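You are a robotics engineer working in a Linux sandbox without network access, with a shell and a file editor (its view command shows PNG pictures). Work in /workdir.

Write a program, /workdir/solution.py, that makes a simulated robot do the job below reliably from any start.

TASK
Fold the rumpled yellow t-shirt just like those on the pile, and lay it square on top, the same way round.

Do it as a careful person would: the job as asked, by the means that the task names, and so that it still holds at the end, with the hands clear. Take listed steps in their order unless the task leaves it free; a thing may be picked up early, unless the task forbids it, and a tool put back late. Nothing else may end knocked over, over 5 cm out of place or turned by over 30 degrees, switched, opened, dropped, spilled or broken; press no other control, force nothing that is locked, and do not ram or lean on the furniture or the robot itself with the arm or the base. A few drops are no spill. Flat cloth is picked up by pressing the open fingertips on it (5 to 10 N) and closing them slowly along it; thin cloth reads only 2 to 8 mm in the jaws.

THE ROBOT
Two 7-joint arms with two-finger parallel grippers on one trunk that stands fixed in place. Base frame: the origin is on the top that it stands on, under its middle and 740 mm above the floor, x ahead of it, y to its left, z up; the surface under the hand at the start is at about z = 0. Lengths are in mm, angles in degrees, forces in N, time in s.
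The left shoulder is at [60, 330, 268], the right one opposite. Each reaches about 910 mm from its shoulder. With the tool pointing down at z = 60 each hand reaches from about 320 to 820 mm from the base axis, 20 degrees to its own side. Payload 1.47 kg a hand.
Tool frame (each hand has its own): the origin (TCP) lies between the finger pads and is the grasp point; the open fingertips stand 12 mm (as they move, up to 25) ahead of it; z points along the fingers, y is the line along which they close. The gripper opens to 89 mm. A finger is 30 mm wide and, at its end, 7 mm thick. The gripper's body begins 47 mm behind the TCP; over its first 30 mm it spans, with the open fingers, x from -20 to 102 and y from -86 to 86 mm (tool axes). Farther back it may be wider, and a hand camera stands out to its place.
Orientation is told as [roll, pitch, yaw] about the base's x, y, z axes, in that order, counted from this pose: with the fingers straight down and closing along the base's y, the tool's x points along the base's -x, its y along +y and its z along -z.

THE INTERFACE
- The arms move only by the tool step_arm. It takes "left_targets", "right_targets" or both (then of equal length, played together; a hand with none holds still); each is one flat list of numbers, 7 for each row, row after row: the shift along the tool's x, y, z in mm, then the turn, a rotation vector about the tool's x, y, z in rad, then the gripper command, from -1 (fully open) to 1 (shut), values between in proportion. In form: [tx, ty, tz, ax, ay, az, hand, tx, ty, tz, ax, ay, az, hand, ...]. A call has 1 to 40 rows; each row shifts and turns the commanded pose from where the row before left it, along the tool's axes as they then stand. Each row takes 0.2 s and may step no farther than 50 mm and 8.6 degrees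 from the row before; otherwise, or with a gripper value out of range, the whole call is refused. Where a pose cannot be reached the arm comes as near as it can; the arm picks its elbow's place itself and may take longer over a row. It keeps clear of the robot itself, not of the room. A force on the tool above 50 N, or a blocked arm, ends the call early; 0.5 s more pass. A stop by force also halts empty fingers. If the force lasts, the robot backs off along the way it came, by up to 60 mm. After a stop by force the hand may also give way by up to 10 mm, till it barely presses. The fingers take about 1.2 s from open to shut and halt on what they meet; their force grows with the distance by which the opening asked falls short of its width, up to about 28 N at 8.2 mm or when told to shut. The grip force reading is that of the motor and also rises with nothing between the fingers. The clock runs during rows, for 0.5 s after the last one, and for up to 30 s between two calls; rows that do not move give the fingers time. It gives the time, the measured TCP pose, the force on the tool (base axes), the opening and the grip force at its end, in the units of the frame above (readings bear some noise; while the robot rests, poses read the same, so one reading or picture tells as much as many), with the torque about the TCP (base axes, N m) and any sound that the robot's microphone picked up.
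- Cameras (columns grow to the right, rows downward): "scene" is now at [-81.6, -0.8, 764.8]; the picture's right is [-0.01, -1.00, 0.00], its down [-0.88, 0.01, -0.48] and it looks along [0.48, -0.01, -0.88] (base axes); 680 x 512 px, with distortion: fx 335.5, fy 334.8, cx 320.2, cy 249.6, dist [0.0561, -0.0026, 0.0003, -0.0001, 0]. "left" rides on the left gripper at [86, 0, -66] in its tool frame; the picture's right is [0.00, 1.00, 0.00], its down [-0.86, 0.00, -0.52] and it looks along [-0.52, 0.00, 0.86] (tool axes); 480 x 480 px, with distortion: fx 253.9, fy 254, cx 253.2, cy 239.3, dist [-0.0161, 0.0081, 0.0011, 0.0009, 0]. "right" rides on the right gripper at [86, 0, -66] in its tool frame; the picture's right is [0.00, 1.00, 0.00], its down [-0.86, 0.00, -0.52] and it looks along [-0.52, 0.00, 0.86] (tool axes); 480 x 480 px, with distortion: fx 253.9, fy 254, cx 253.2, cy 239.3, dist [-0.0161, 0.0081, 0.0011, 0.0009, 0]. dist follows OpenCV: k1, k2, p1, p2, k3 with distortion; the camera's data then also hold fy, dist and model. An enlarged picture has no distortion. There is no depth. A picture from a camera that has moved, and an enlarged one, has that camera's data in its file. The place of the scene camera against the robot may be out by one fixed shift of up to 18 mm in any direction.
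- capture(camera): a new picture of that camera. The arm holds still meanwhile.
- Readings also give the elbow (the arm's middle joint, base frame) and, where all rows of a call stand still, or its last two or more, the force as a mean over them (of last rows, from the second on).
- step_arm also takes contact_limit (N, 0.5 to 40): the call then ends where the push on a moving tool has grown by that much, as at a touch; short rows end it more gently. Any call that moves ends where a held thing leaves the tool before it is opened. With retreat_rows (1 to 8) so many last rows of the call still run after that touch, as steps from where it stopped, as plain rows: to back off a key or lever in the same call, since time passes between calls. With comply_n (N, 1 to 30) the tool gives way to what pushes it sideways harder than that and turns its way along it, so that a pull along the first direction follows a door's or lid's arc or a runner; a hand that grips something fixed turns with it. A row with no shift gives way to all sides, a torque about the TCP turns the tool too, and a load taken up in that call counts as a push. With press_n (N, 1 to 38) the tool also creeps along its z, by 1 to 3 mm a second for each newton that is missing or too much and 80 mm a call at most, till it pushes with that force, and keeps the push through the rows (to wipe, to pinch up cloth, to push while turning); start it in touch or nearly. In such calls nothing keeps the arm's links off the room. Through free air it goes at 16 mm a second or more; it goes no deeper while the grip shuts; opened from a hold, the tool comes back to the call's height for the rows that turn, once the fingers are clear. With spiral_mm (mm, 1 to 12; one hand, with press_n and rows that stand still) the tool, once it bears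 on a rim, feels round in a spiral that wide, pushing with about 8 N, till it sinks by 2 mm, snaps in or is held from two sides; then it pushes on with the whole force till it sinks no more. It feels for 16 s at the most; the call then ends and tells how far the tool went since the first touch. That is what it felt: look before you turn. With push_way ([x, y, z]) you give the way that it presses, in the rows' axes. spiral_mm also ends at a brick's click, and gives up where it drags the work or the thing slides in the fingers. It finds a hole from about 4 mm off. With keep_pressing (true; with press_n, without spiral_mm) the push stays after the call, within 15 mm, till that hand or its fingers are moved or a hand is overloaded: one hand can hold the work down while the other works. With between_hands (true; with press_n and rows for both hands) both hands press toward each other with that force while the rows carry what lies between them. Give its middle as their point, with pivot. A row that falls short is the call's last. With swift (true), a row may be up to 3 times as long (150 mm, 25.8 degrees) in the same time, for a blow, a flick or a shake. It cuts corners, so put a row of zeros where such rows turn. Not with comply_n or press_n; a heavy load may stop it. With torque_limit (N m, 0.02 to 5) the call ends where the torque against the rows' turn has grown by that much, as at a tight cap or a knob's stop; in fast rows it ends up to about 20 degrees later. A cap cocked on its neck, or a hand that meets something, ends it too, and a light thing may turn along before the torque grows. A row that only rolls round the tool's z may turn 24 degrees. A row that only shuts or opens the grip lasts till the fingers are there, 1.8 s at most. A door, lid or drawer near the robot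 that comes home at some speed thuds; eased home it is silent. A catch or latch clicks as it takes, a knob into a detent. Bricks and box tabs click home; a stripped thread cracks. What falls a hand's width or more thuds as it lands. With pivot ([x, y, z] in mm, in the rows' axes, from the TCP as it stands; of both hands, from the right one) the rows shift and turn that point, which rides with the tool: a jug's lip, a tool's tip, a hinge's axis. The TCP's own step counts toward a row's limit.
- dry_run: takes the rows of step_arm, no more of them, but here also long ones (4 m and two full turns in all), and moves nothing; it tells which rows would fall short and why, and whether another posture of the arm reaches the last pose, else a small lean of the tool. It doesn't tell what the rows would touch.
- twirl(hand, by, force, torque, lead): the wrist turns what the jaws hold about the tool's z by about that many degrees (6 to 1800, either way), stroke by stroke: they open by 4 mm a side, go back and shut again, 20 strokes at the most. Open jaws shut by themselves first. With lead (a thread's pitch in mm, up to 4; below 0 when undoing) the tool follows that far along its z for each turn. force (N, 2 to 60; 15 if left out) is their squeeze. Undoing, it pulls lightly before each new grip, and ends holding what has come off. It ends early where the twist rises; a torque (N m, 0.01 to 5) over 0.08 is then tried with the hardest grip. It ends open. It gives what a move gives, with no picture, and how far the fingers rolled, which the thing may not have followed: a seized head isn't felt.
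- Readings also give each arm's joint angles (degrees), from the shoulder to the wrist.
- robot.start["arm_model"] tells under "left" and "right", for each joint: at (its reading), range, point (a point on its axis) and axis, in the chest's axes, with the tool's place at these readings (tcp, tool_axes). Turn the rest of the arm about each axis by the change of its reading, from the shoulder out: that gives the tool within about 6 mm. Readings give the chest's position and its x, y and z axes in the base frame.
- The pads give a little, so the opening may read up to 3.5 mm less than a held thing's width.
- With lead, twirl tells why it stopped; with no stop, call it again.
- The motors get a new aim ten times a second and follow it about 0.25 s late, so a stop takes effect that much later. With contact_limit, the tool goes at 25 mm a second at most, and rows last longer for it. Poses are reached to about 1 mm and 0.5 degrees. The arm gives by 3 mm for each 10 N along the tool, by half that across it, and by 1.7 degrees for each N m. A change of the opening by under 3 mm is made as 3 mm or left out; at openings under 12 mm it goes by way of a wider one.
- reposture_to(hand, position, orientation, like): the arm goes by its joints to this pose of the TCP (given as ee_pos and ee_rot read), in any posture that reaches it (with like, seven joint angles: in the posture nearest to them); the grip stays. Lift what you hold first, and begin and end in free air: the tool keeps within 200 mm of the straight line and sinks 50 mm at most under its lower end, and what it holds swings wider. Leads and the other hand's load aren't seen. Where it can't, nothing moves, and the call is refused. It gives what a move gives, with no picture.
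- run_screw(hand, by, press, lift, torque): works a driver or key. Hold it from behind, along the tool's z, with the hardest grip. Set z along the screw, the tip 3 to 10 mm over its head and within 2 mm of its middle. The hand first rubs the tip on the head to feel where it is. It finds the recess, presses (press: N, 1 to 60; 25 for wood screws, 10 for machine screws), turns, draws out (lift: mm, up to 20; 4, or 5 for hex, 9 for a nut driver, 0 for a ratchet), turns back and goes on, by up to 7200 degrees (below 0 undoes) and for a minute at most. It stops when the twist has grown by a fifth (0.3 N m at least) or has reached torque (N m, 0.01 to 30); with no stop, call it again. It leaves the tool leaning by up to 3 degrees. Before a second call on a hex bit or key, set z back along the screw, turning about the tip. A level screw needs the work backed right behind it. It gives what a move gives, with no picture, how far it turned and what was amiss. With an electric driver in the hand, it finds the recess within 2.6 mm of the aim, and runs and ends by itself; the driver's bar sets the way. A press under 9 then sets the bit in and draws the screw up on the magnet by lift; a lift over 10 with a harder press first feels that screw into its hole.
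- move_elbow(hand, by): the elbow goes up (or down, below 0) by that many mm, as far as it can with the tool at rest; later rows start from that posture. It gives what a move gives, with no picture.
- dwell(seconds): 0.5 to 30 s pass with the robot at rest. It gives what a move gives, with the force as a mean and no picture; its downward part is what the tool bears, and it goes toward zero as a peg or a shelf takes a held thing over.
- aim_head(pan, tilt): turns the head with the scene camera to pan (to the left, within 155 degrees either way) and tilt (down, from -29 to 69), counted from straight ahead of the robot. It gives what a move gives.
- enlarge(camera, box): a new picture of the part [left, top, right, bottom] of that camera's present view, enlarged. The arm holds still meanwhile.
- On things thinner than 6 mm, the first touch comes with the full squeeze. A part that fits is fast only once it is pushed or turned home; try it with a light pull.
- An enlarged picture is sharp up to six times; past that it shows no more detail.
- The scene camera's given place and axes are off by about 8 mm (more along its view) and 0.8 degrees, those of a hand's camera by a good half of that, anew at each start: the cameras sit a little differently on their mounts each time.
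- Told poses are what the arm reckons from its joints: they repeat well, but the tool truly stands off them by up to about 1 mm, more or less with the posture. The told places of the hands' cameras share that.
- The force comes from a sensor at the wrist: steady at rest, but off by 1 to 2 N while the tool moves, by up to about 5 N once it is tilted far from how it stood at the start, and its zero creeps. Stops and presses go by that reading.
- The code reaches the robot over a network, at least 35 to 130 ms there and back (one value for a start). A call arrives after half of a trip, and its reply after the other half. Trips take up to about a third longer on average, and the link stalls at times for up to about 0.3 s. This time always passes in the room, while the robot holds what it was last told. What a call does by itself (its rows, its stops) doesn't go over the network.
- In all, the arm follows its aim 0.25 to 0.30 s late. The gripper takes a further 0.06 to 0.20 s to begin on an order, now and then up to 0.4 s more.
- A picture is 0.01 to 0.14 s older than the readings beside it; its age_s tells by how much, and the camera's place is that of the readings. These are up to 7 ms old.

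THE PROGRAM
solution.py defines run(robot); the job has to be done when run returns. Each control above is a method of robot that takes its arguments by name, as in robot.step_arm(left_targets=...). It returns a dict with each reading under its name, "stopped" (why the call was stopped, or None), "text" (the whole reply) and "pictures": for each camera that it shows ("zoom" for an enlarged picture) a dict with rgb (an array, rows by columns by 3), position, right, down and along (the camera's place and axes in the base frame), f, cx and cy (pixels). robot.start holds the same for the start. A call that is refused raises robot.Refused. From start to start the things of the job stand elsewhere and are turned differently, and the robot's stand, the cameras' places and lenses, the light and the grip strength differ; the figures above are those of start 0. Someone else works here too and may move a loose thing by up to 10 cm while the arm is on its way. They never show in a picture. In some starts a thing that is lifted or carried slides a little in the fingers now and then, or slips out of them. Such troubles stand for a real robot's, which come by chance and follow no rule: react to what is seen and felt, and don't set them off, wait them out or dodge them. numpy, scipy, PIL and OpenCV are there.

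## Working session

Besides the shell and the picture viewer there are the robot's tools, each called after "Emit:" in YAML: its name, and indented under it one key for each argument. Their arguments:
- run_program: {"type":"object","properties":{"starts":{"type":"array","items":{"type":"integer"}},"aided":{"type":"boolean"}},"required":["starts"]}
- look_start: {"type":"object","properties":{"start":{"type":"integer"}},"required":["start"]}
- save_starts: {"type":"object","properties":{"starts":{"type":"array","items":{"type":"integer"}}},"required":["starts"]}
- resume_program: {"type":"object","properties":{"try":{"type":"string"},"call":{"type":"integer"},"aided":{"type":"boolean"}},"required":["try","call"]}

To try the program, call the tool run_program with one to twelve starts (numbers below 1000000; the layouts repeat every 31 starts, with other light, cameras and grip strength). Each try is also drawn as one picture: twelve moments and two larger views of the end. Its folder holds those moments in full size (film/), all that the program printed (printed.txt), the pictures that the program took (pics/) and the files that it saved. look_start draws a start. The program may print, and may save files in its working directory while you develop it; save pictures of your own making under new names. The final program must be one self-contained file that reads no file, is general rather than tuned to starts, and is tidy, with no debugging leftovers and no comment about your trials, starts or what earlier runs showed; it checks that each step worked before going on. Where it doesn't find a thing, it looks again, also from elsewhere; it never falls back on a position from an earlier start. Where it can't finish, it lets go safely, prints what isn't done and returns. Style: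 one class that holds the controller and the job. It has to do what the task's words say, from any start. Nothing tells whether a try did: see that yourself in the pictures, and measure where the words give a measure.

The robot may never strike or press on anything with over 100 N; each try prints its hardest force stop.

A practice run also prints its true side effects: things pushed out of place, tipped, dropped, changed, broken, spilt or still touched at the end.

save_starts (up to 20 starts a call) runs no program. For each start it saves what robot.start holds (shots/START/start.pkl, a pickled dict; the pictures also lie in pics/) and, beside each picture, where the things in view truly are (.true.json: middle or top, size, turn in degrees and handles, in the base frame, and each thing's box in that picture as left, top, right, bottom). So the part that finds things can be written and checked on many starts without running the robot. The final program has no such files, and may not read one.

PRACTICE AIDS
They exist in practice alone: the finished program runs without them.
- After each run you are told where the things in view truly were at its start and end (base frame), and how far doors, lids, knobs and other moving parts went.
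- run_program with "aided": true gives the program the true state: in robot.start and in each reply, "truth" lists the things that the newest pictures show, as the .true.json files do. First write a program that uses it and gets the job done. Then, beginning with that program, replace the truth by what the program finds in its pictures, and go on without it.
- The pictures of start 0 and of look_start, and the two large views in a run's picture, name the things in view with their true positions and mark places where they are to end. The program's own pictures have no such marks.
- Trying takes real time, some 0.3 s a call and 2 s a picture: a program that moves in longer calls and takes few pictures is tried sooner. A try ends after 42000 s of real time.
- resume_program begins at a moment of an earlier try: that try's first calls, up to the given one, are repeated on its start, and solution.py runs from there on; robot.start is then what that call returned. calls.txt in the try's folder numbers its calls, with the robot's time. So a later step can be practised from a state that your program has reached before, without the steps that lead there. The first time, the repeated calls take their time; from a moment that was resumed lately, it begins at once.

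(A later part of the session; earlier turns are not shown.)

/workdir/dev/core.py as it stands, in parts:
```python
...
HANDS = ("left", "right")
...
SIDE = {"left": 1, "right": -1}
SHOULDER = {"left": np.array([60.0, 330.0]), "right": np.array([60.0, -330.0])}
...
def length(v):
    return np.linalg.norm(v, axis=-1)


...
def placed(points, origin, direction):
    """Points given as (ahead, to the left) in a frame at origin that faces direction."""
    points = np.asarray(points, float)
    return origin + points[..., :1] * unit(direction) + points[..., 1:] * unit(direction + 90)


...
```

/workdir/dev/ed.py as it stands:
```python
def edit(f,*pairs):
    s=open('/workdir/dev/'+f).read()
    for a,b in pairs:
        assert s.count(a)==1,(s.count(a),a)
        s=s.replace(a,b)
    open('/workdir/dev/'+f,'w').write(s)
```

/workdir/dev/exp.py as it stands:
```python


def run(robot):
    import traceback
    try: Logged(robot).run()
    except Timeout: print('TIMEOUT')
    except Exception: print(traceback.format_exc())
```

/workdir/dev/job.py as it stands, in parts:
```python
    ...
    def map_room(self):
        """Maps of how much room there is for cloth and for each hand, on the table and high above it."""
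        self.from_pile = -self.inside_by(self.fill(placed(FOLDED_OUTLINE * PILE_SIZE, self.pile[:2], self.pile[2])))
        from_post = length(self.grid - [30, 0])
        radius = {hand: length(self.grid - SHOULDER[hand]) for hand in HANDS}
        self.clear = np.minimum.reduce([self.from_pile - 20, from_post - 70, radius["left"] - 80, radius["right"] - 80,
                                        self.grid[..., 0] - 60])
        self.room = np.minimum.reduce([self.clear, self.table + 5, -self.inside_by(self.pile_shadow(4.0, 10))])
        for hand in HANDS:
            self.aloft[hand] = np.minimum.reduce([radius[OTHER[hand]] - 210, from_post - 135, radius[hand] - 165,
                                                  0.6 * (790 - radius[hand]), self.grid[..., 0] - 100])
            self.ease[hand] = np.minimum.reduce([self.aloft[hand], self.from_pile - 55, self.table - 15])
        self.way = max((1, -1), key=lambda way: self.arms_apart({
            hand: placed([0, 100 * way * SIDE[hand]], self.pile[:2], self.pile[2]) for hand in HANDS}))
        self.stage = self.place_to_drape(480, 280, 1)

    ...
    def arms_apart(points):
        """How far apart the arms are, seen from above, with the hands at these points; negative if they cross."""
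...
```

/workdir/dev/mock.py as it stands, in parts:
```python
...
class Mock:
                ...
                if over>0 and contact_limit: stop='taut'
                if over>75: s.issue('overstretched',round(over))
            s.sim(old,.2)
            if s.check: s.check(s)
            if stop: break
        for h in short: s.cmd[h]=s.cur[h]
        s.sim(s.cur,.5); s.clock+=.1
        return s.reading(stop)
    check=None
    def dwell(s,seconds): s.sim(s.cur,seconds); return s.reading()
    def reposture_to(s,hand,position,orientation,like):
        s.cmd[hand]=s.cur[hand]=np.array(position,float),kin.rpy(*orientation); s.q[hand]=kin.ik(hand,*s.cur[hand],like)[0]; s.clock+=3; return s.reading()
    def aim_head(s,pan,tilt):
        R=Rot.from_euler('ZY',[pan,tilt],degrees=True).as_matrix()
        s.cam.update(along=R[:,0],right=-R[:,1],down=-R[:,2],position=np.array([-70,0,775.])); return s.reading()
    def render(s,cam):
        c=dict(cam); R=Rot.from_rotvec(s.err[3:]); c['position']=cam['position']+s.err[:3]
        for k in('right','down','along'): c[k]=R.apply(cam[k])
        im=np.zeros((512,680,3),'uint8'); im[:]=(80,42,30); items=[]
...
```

View /tmp/a.png

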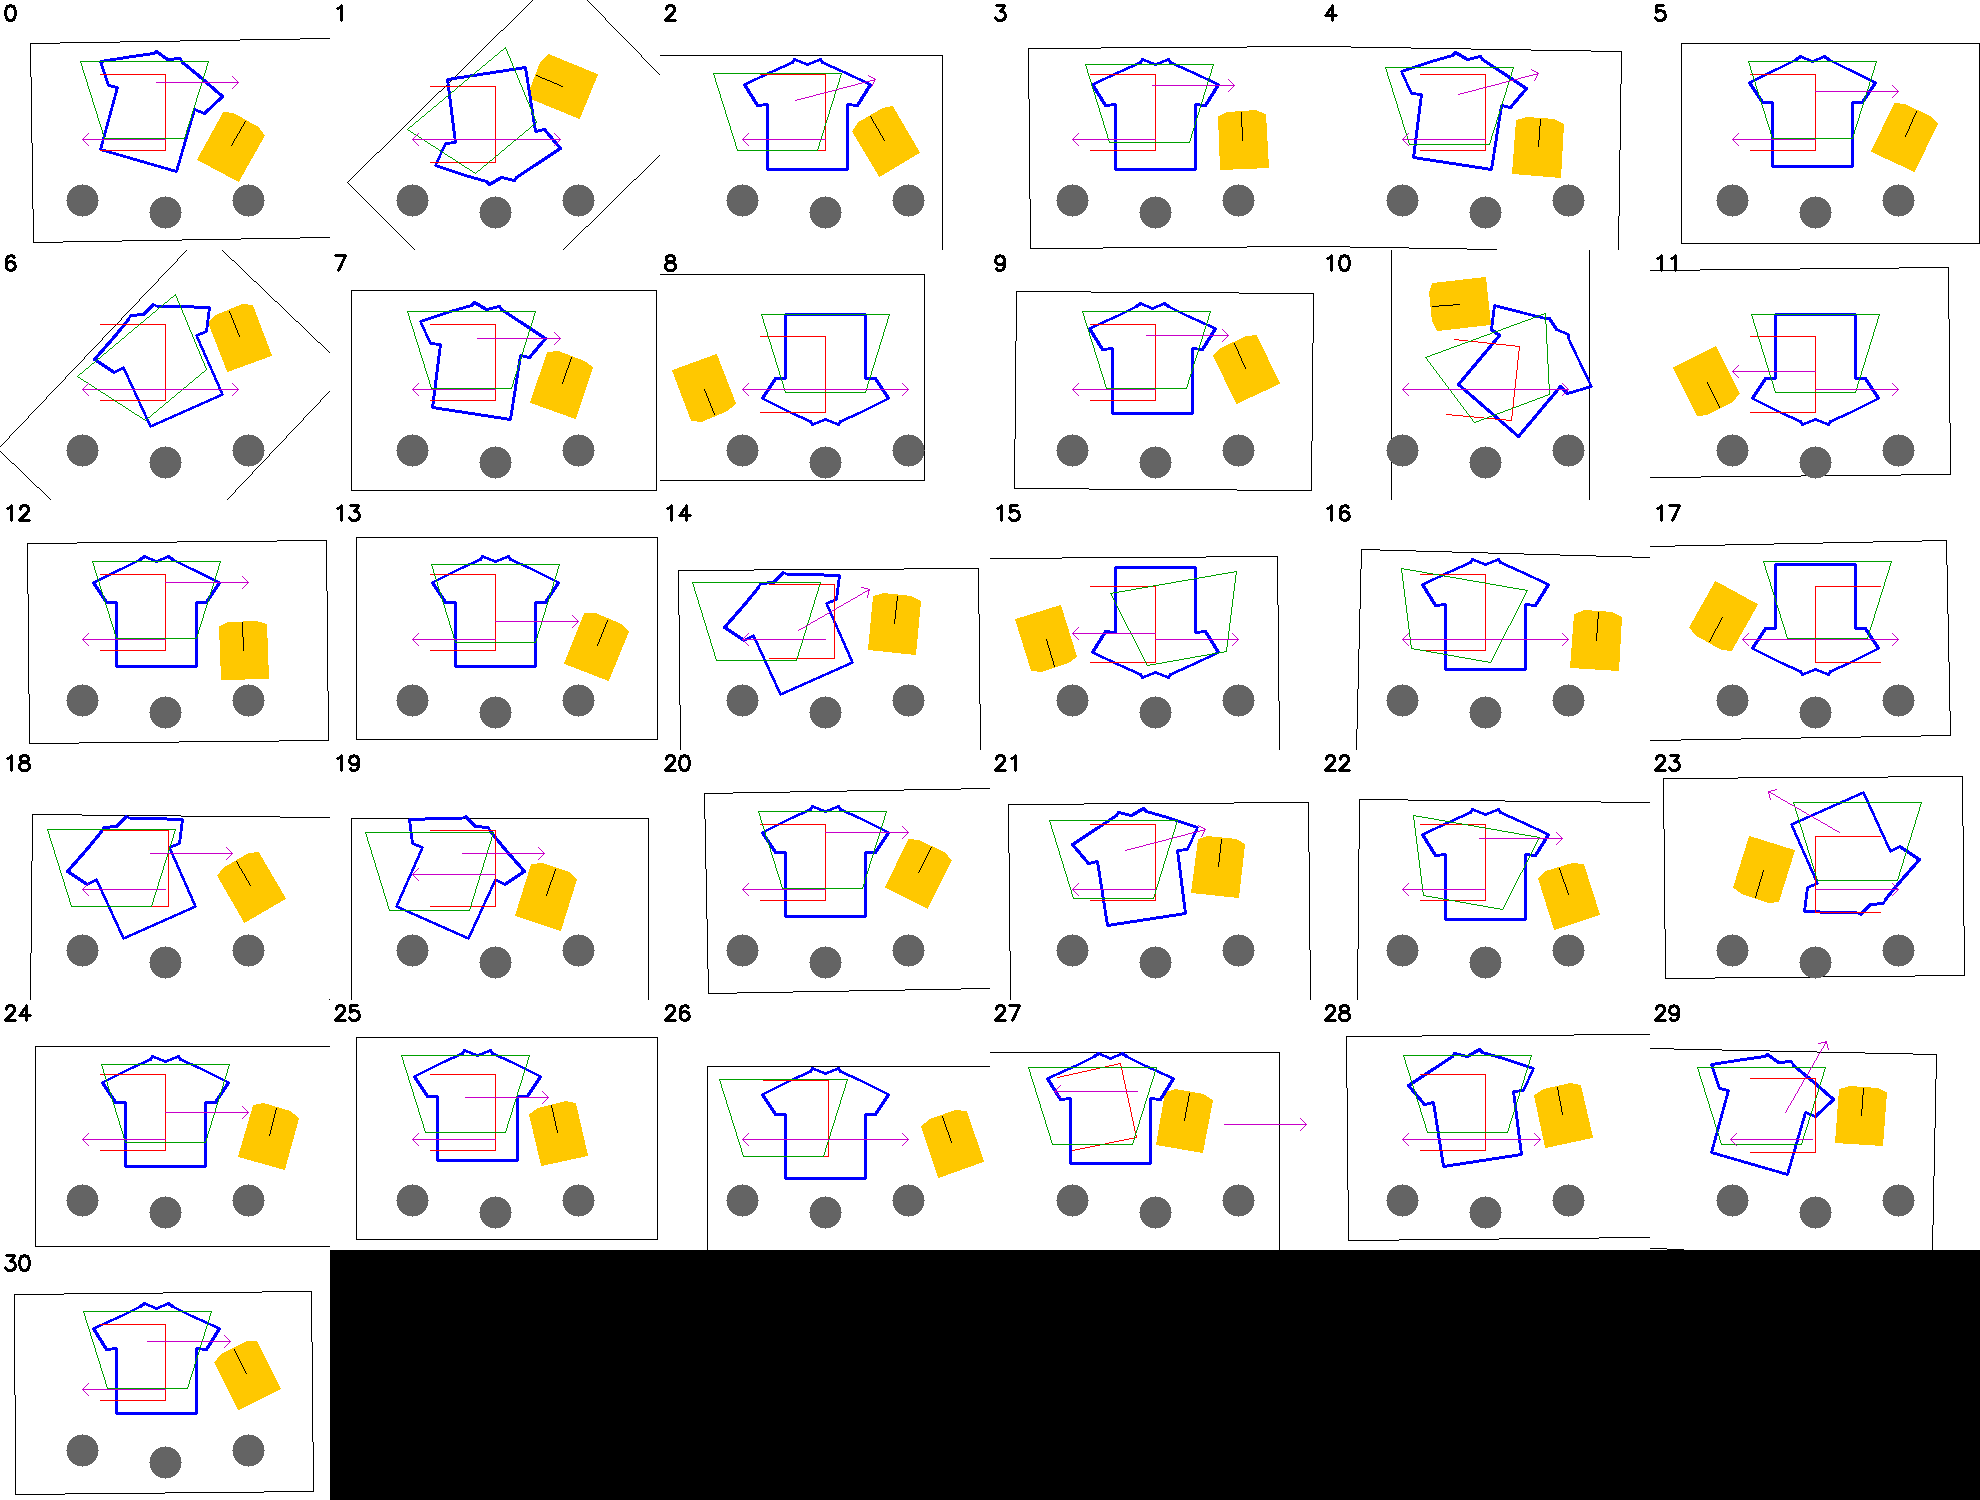

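```bash
cd /workdir/dev; cat > /tmp/e.py <<'EOF'
from ed import edit
edit('job.py',('''        self.way = max((1, -1), key=lambda way: self.arms_apart({
            hand: placed([0, 100 * way * SIDE[hand]], self.pile[:2], self.pile[2]) for hand in HANDS}))
''','''        self.way = min((1, -1), key=lambda way: max(
            length(placed([0, 50 * way * SIDE[hand]], self.pile[:2], self.pile[2]) - SHOULDER[hand]) for hand in HANDS))
'''))
edit('mock.py',('''    check=None
''','''    check=None
    def dry_run(s,**kw): return {'text':'ok'}
'''))
EOF
PYTHONPATH=. python3 /tmp/e.py; python3 t4.py | cut -c1-90; cat core.py job.py log.py exp.py > ../solution.py; timeout 400 python3 mock.py 3; tail -150 /tmp/mock/start3/log.txt | cut -c1-200
```

```text
0 1 fold [220, 108, -16] 33@7 swap [412, 0, 90] 45@8 far [316, 180, 10] 44@2 near [616, 84
1 1 fold [208, -204, 56] -5@4 swap [388, -12, 90] 43@10 far [196, 108, -20] -6@4 near [508
2 1 fold [184, 72, 0] 14@4 swap [412, 0, 90] 45@8 far [232, 216, 0] 43@2 near [568, 192, 1
3 1 fold [184, 0, 0] 43@6 swap [412, 0, 90] 45@8 far [280, 108, 0] 42@2 near [604, 24, 180
4 1 fold [208, 132, -8] 23@0 swap [412, 0, 90] 45@8 far [316, 240, 0] 38@2 near [592, 144,
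5 1 fold [196, 12, 0] 45@7 swap [412, 0, 90] 45@8 far [340, 120, 0] 44@0 near [616, 12, 18
6 1 fold [220, -84, 24] 17@0 swap [412, 0, 90] 45@8 far [220, 108, -20] 22@2 near [520, 15
7 1 fold [208, 96, -8] 39@4 swap [412, 0, 90] 45@8 far [340, 204, 0] 45@2 near [616, 96, 1
8 -1 fold [604, 0, 180] 54@5 swap [364, 0, 90] 56@3 far [292, 0, 0] 47@1 near [604, 0, 180
9 1 fold [208, 12, 0] 45@1 swap [412, 0, 90] 45@8 far [280, 72, 0] 45@1 near [616, 36, 180
10 -1 fold [580, -252, 148] 23@0 swap [352, -60, -96] 38@9 far [208, -120, 10] 18@2 near [
11 -1 fold [604, 0, 180] 50@1 swap [364, 0, 90] 56@3 far [424, -12, 0] 48@1 near [604, 0, 
12 1 fold [196, 36, 0] 47@4 swap [412, 0, 90] 45@8 far [280, 144, 0] 40@2 near [616, 36, 1
13 1 fold [196, 0, 0] 55@6 swap [412, 0, 90] 45@8 far [340, 48, 0] 46@2 near [604, 0, 180]
14 1 fold [148, 36, 24] -3@4 swap [376, -36, 90] 45@10 far [232, 204, 0] 41@1 near [532, 2
15 -1 fold [592, 0, 180] 38@4 swap [364, 0, 90] 56@3 far [280, -48, 0] 46@0 near [532, -72
16 1 fold [184, 0, 0] 30@0 swap [412, 0, 90] 45@8 far [280, 24, 0] 50@2 near [544, 84, 170
17 -1 fold [604, 0, 180] 54@5 swap [364, 0, -90] 56@4 far [280, -60, 0] 45@2 near [616, -4
18 1 fold [172, 24, 24] 14@0 swap [388, -12, 90] 43@10 far [232, 96, -10] 40@0 near [544, 
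19 1 fold [172, 252, -24] -12@9 swap [388, 0, 90] 38@10 far [208, 264, 10] 34@1 near [532,
20 1 fold [196, 0, 0] 55@6 swap [412, 0, 90] 45@8 far [256, 84, -10] 47@2 near [616, 12, 1
21 1 fold [184, 36, 8] 24@4 swap [412, 0, 90] 45@8 far [232, 156, -10] 40@2 near [580, 168
22 1 fold [184, 0, 0] 40@0 swap [412, 0, 90] 45@8 far [232, 108, -10] 43@1 near [556, 36, 
23 -1 fold [628, -48, 204] 24@9 swap [364, 0, -90] 51@3 far [232, -216, 0] 42@1 near [652,
24 1 fold [196, 0, 0] 46@0 swap [412, 0, 90] 45@8 far [316, 60, 0] 47@2 near [604, 0, 180]
25 1 fold [220, 72, 0] 32@6 swap [412, 0, 90] 45@8 far [244, 180, -10] 40@2 near [640, 120
26 1 fold [148, 0, 0] 10@6 swap [388, -12, 90] 43@10 far [220, 132, -10] 36@1 near [544, 1
27 1 fold [208, 180, 0] -9@6 swap [460, 108, 102] 29@8 far [208, 324, 0] 37@2 near [592, 2
28 1 fold [220, 12, 8] 46@1 swap [412, 0, 90] 45@8 far [244, 96, -10] 41@4 near [640, 72, 
29 1 fold [208, 264, -16] 0@6 swap [400, 0, 90] 43@8 far [256, 240, -10] 37@2 near [592, 2
30 1 fold [208, 36, 0] 46@0 swap [412, 0, 90] 45@8 far [256, 96, -10] 45@0 near [616, 72, 
0.5599536895751953 0.26487112045288086
== start 3 clock 331 issues 0 real 67
     r [315, 55, 30, 57, 0, 0, 50] at [314.8, 54.8, 30.5] miss 0.1 F [0.0, 0.0, 0.0] w 50.0 0 q [40, 19, 16, 130, -10, 32, 6]
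t=226.8 {'press_n': 7} rows=9 
     r [315, 55, 30, 57, 0, 0, 0] at [314.8, 54.8, 26.0] miss 4.3 F [0.0, 0.0, 7.0] w 4 0 q [47, 19, 9, 131, -6, 31, 4]
t=229.4 {'swift': True} rows=10 
     l [480, 266, 520, -90, 0, 0, 0] at [480.0, 266.0, 520.0] miss 0.0 F [0.0, 0.0, 0.0] w 4 0 q [21, 3, -13, 64, 1, 114, -82]
     r [480, -74, 520, 90, 0, 0, 0] at [480.0, -74.0, 520.0] miss 0.0 F [0.0, 0.0, 0.0] w 4 0 q [34, 12, -4, 53, 1, 109, -59]
t=231.6 {'contact_limit': 3} rows=23 STOP taut
     l [480, 381, 520, -90, 0, 0, 0] at [480.0, 306.0, 520.0] miss 75.0 F [0.0, 0.0, 0.0] w 4 0 q [12, 2, -9, 65, 0, 113, -87]
     r [480, -189, 520, 90, 0, 0, 0] at [480.0, -114.0, 520.0] miss 75.0 F [0.0, 0.0, 0.0] w 4 0 q [29, 12, -3, 52, 1, 113, -63]
zoom
hanging 420 200.0 0.0
t=232.4  rows=1 
     l [480, 306, 520, -90, 0, 0, 45] at [480.0, 306.0, 520.0] miss 0.0 F [0.0, 0.0, 0.0] w 45.0 0 q [11, 2, -8, 65, 0, 113, -87]
t=234.2 {'swift': True} rows=6 
     l [370, 340, 330, 0, 0, 0, 50] at [370.0, 340.0, 330.0] miss 0.0 F [0.0, 0.0, 0.0] w 50.0 0 q [-3, -33, 1, 130, 1, 83, -2]
place [460.  12. -90.] 1 [ 45.  52.  88. 204. 150.  94. 160.]
t=235.6 {'swift': True} rows=4 
     r [460, 12, 560, 90, 0, 0, 0] at [460.0, 12.0, 560.0] miss 0.0 F [0.0, 0.0, 0.0] w 4 0 q [39, 10, 3, 53, -1, 98, -49]
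t=239.0  rows=14 
     r [460, -318, 250, 90, 0, 0, 0] at [460.0, -318.0, 250.0] miss 0.0 F [0.0, 0.0, 0.0] w 4 0 q [17, -15, -14, 128, -4, 66, -85]
zoom
dump L16
take {'left': [498.0, 46.0, 31.0, -80.0, -0.0, 0.0, 50.0]} 28
t=241.4 {'swift': True} rows=9 
     l [498, 46, 31, -80, 0, 0, 50] at [497.6, 46.3, 30.5] miss 0.1 F [0.0, 0.0, 0.0] w 50.0 0 q [24, 27, 9, 117, -7, 37, -42]
t=243.8 {'press_n': 7} rows=9 
     l [498, 46, 30, -80, 0, 0, 0] at [497.6, 46.3, 26.0] miss 4.3 F [0.0, 0.0, 7.0] w 4 0 q [27, 27, 6, 117, -4, 36, -44]
t=246.4 {'swift': True} rows=10 
     l [480, 303, 520, -90, 0, 0, 0] at [480.0, 303.2, 520.0] miss 0.0 F [0.0, 0.0, 0.0] w 4 0 q [11, 2, -8, 65, 0, 113, -87]
     r [480, -111, 520, 90, 0, 0, 0] at [480.0, -111.2, 520.0] miss 0.0 F [0.0, 0.0, 0.0] w 4 0 q [24, 12, 5, 53, -1, 113, -62]
t=247.8 {'contact_limit': 3} rows=16 STOP taut
     l [480, 381, 520, -90, 0, 0, 0] at [480.0, 322.6, 520.0] miss 58.4 F [0.0, 0.0, 0.0] w 4 0 q [8, 2, -7, 65, 0, 113, -89]
     r [480, -189, 520, 90, 0, 0, 0] at [480.0, -130.6, 520.0] miss 58.4 F [0.0, 0.0, 0.0] w 4 0 q [23, 11, 3, 53, -1, 114, -64]
zoom
hanging 453 234.0 0.0
t=248.6  rows=1 
     r [480, -131, 520, 90, 0, 0, 45] at [480.0, -130.6, 520.0] miss 0.0 F [0.0, 0.0, 0.0] w 45.0 0 q [24, 11, 2, 53, -1, 114, -64]
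t=250.4 {'swift': True} rows=6 
     r [370, -340, 330, 0, 0, 0, 50] at [370.0, -340.0, 330.0] miss 0.0 F [0.0, 0.0, 0.0] w 50.0 0 q [5, -33, -5, 130, -3, 83, 1]
Starting over: the shirt does not come loose.
t=251.2  rows=1 
     r [370, -340, 330, 0, 0, 0, 45] at [370.0, -340.0, 330.0] miss 0.0 F [0.0, 0.0, 0.0] w 45.0 0 q [5, -33, -5, 130, -3, 83, 1]
t=252.2 {'swift': True} rows=2 
     r [370, -340, 330, 0, 0, 0, 50] at [370.0, -340.0, 330.0] miss 0.0 F [0.0, 0.0, 0.0] w 50.0 0 q [4, -33, -4, 130, -2, 83, 1]
t=256.4  rows=18 
     l [340, 96, 70, -90, 0, 0, 0] at [340.0, 96.0, 70.0] miss 0.0 F [0.0, 0.0, 0.0] w 4 0 q [33, -3, 7, 150, 1, 33, -51]
t=257.2  rows=1 
     l [340, 96, 70, -90, 0, 0, 45] at [340.0, 96.0, 70.0] miss 0.0 F [0.0, 0.0, 0.0] w 45.0 0 q [33, -3, 7, 150, 1, 33, -51]
     r [370, -340, 330, 0, 0, 0, 45] at [370.0, -340.0, 330.0] miss 0.0 F [0.0, 0.0, 0.0] w 45.0 0 q [4, -33, -4, 130, -2, 83, 1]
t=259.2 {'swift': True} rows=7 
     l [370, 340, 330, 0, 0, 0, 50] at [370.0, 340.0, 330.0] miss 0.0 F [0.0, 0.0, 0.0] w 50.0 0 q [4, -33, -4, 130, -2, 83, 1]
     r [370, -340, 330, 0, 0, 0, 50] at [370.0, -340.0, 330.0] miss 0.0 F [0.0, 0.0, 0.0] w 50.0 0 q [2, -33, -3, 130, -2, 83, 0]
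zoom
dump L17
take {'left': [338.0, 96.0, 30.0, -53.0, -0.0, 0.0, 50.0]} 25
t=261.4 {'swift': True} rows=8 
     l [338, 96, 30, -53, 0, 0, 50] at [338.0, 96.1, 30.5] miss 0.1 F [0.0, 0.0, 0.0] w 50.0 0 q [30, 4, 10, 151, -2, 25, -12]
t=263.8 {'press_n': 7} rows=9 
     l [338, 96, 30, -53, 0, 0, 0] at [338.0, 96.1, 26.0] miss 4.3 F [0.0, 0.0, 7.0] w 4 0 q [35, 5, 5, 151, -1, 24, -12]
place [304.   0.  90.] 0 [107. 191.  69.  49. 156.  53. 160.]
t=266.4 {'swift': True} rows=10 
     l [304, 0, 560, -90, 0, 0, 0] at [304.0, -0.0, 560.0] miss 0.0 F [0.0, 0.0, 0.0] w 4 0 q [47, 5, 7, 53, -1, 120, -36]
t=269.8  rows=14 
     l [304, 330, 250, -90, 0, 0, 0] at [304.0, 330.0, 250.0] miss 0.0 F [0.0, 0.0, 0.0] w 4 0 q [29, -52, -22, 151, -17, 80, -71]
zoom
dump L18
take {'right': [341.0, 92.0, 31.0, 115.0, 0.0, -0.0, 50.0]} 31
t=272.6 {'swift': True} rows=11 
     r [341, 92, 31, 115, 0, 0, 50] at [341.5, 92.0, 30.5] miss 0.1 F [0.0, 0.0, 0.0] w 50.0 0 q [45, 25, 12, 120, -8, 36, -53]
t=275.0 {'press_n': 7} rows=9 
     r [341, 92, 30, 115, 0, 0, 0] at [341.5, 92.0, 26.0] miss 4.3 F [0.0, 0.0, 7.0] w 4 0 q [49, 25, 7, 120, -5, 35, -55]
t=277.6 {'swift': True} rows=10 
     l [480, 253, 520, -90, 0, 0, 0] at [480.0, 252.9, 520.0] miss 0.1 F [0.0, 0.0, 0.0] w 4 0 q [25, 3, -16, 63, 1, 114, -80]
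     r [480, -61, 520, 90, 0, 0, 0] at [480.0, -60.9, 520.0] miss 0.1 F [0.0, 0.0, 0.0] w 4 0 q [36, 13, -5, 53, 1, 108, -58]
t=280.2 {'contact_limit': 3} rows=26 STOP taut
     l [480, 381, 520, -90, 0, 0, 0] at [480.0, 302.2, 520.0] miss 78.8 F [0.0, 0.0, 0.0] w 4 0 q [13, 2, -9, 65, 0, 113, -86]
     r [480, -189, 520, 90, 0, 0, 0] at [480.0, -110.2, 520.0] miss 78.8 F [0.0, 0.0, 0.0] w 4 0 q [30, 12, -3, 52, 1, 113, -63]
zoom
hanging 412 238.0 0.0
t=281.0  rows=1 
     l [480, 302, 520, -90, 0, 0, 45] at [480.0, 302.2, 520.0] miss 0.0 F [0.0, 0.0, 0.0] w 45.0 0 q [12, 2, -9, 65, 0, 113, -86]
t=282.8 {'swift': True} rows=6 
     l [370, 340, 330, 0, 0, 0, 50] at [370.0, 340.0, 330.0] miss 0.0 F [0.0, 0.0, 0.0] w 50.0 0 q [-3, -33, 1, 130, 0, 83, -2]
place [460.  12. -90.] 1 [ 45.  52.  88. 204. 150.  94. 160.]
t=284.2 {'swift': True} rows=4 
     r [460, 12, 560, 90, 0, 0, 0] at [460.0, 12.0, 560.0] miss 0.0 F [0.0, 0.0, 0.0] w 4 0 q [39, 10, 2, 53, -1, 98, -49]
t=287.6  rows=14 
     r [460, -318, 250, 90, 0, 0, 0] at [460.0, -318.0, 250.0] miss 0.0 F [0.0, 0.0, 0.0] w 4 0 q [17, -15, -14, 128, -4, 66, -85]
zoom
dump L19
take {'left': [498.0, 34.0, 30.0, -83.0, -0.0, 0.0, 50.0]} 28
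t=290.0 {'swift': True} rows=9 
     l [498, 34, 30, -83, 0, 0, 50] at [498.3, 34.1, 30.5] miss 0.0 F [0.0, 0.0, 0.0] w 50.0 0 q [25, 28, 9, 115, -7, 38, -44]
t=292.4 {'press_n': 7} rows=9 
     l [498, 34, 30, -83, 0, 0, 0] at [498.3, 34.1, 26.0] miss 4.3 F [0.0, 0.0, 7.0] w 4 0 q [28, 29, 6, 115, -5, 37, -46]
t=295.0 {'swift': True} rows=10 
     l [480, 298, 520, -90, 0, 0, 0] at [480.0, 298.0, 520.0] miss 0.0 F [0.0, 0.0, 0.0] w 4 0 q [12, 2, -8, 65, 0, 113, -86]
     r [480, -106, 520, 90, 0, 0, 0] at [480.0, -106.0, 520.0] miss 0.0 F [0.0, 0.0, 0.0] w 4 0 q [24, 12, 5, 53, -1, 112, -61]
t=296.8 {'contact_limit': 3} rows=17 STOP taut
     l [480, 381, 520, -90, 0, 0, 0] at [480.0, 327.3, 520.0] miss 53.7 F [0.0, 0.0, 0.0] w 4 0 q [7, 2, -6, 65, 0, 113, -90]
     r [480, -189, 520, 90, 0, 0, 0] at [480.0, -135.3, 520.0] miss 53.7 F [0.0, 0.0, 0.0] w 4 0 q [23, 11, 2, 52, 0, 115, -65]
zoom
hanging 463 348.0 0.0
t=297.6  rows=1 
     r [480, -135, 520, 90, 0, 0, 45] at [480.0, -135.3, 520.0] miss 0.0 F [0.0, 0.0, 0.0] w 45.0 0 q [24, 11, 2, 52, 0, 115, -65]
t=299.4 {'swift': True} rows=6 
     r [370, -340, 330, 0, 0, 0, 50] at [370.0, -340.0, 330.0] miss 0.0 F [0.0, 0.0, 0.0] w 50.0 0 q [5, -33, -5, 130, -3, 83, 1]
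place [304.   0.  90.] 0 [107. 191.  69.  49. 156.  53. 160.]
t=301.6 {'swift': True} rows=8 
     l [304, 0, 560, -90, 0, 0, 0] at [304.0, 0.0, 560.0] miss 0.0 F [0.0, 0.0, 0.0] w 4 0 q [35, 5, 21, 53, -2, 120, -35]
t=305.0  rows=14 
     l [304, 330, 250, -90, 0, 0, 0] at [304.0, 330.0, 250.0] miss 0.0 F [0.0, 0.0, 0.0] w 4 0 q [23, -51, -17, 151, -14, 78, -75]
zoom
dump L20
take {'right': [315.0, -7.0, 30.0, 123.0, 0.0, -0.0, 50.0]} 34
t=307.8 {'swift': True} rows=11 
     r [315, -7, 30, 123, 0, 0, 50] at [315.3, -7.1, 30.5] miss 0.1 F [0.0, 0.0, 0.0] w 50.0 0 q [46, 11, 5, 141, -2, 28, -69]
t=310.2 {'press_n': 7} rows=9 
     r [315, -7, 30, 123, 0, 0, 0] at [315.3, -7.1, 26.0] miss 4.3 F [0.0, 0.0, 7.0] w 4 0 q [49, 12, 3, 141, -1, 27, -70]
t=312.6 {'swift': True} rows=9 
     l [480, 291, 520, -90, 0, 0, 0] at [480.0, 291.0, 520.0] miss 0.1 F [0.0, 0.0, 0.0] w 4 0 q [20, 2, -15, 65, 1, 113, -85]
     r [480, -99, 520, 90, 0, 0, 0] at [480.0, -99.0, 520.0] miss 0.1 F [0.0, 0.0, 0.0] w 4 0 q [34, 12, -8, 53, 2, 112, -62]
t=314.2 {'contact_limit': 3} rows=19 STOP taut
     l [480, 381, 520, -90, 0, 0, 0] at [480.0, 314.7, 520.0] miss 66.3 F [0.0, 0.0, 0.0] w 4 0 q [13, 2, -12, 65, 0, 113, -88]
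     r [480, -189, 520, 90, 0, 0, 0] at [480.0, -122.7, 520.0] miss 66.3 F [0.0, 0.0, 0.0] w 4 0 q [30, 11, -5, 53, 1, 114, -64]
zoom
hanging 437 290.0 1892.0
t=315.0  rows=1 
     l [480, 315, 520, -90, 0, 0, 45] at [480.0, 314.7, 520.0] miss 0.0 F [0.0, 0.0, 0.0] w 45.0 0 q [12, 2, -11, 65, 0, 113, -88]
t=316.8 {'swift': True} rows=6 
     l [370, 340, 330, 0, 0, 0, 50] at [370.0, 340.0, 330.0] miss 0.0 F [0.0, 0.0, 0.0] w 50.0 0 q [-2, -33, 0, 130, 0, 83, -2]
place [460.  12. -90.] 1 [ 45.  52.  88. 204. 150.  94. 160.]
t=318.2 {'swift': True} rows=4 
     r [460, 12, 560, 90, 0, 0, 0] at [460.0, 12.0, 560.0] miss 0.0 F [0.0, 0.0, 0.0] w 4 0 q [40, 10, 1, 53, 0, 98, -49]
t=321.6  rows=14 
     r [460, -318, 250, 90, 0, 0, 0] at [460.0, -318.0, 250.0] miss 0.0 F [0.0, 0.0, 0.0] w 4 0 q [17, -15, -14, 128, -4, 66, -85]
zoom
dump L21
take {'left': [469.0, -8.0, 31.0, -63.0, -0.0, 0.0, 50.0]} 26
t=324.0 {'swift': True} rows=9 
     l [469, -8, 31, -63, 0, 0, 50] at [469.0, -7.9, 30.5] miss 0.0 F [0.0, 0.0, 0.0] w 50.0 0 q [28, 29, 13, 114, -10, 38, -17]
t=326.4 {'press_n': 7} rows=9 
     l [469, -8, 30, -63, 0, 0, 0] at [469.0, -7.9, 26.0] miss 4.3 F [0.0, 0.0, 7.0] w 4 0 q [32, 29, 8, 114, -6, 37, -20]
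t=329.0 {'swift': True} rows=10 
     l [480, 280, 520, -90, 0, 0, 0] at [480.0, 279.8, 520.0] miss 0.0 F [0.0, 0.0, 0.0] w 4 0 q [14, 2, -7, 64, 0, 113, -83]
     r [480, -88, 520, 90, 0, 0, 0] at [480.0, -87.8, 520.0] miss 0.0 F [0.0, 0.0, 0.0] w 4 0 q [26, 12, 6, 52, -1, 111, -59]
t=330.6 {'contact_limit': 3} rows=21 STOP taut
     l [480, 381, 520, -90, 0, 0, 0] at [480.0, 303.9, 520.0] miss 77.1 F [0.0, 0.0, 0.0] w 4 0 q [10, 2, -6, 65, 0, 113, -87]
     r [480, -189, 520, 90, 0, 0, 0] at [480.0, -111.9, 520.0] miss 77.1 F [0.0, 0.0, 0.0] w 4 0 q [25, 12, 3, 53, -1, 113, -62]
TIMEOUT
```

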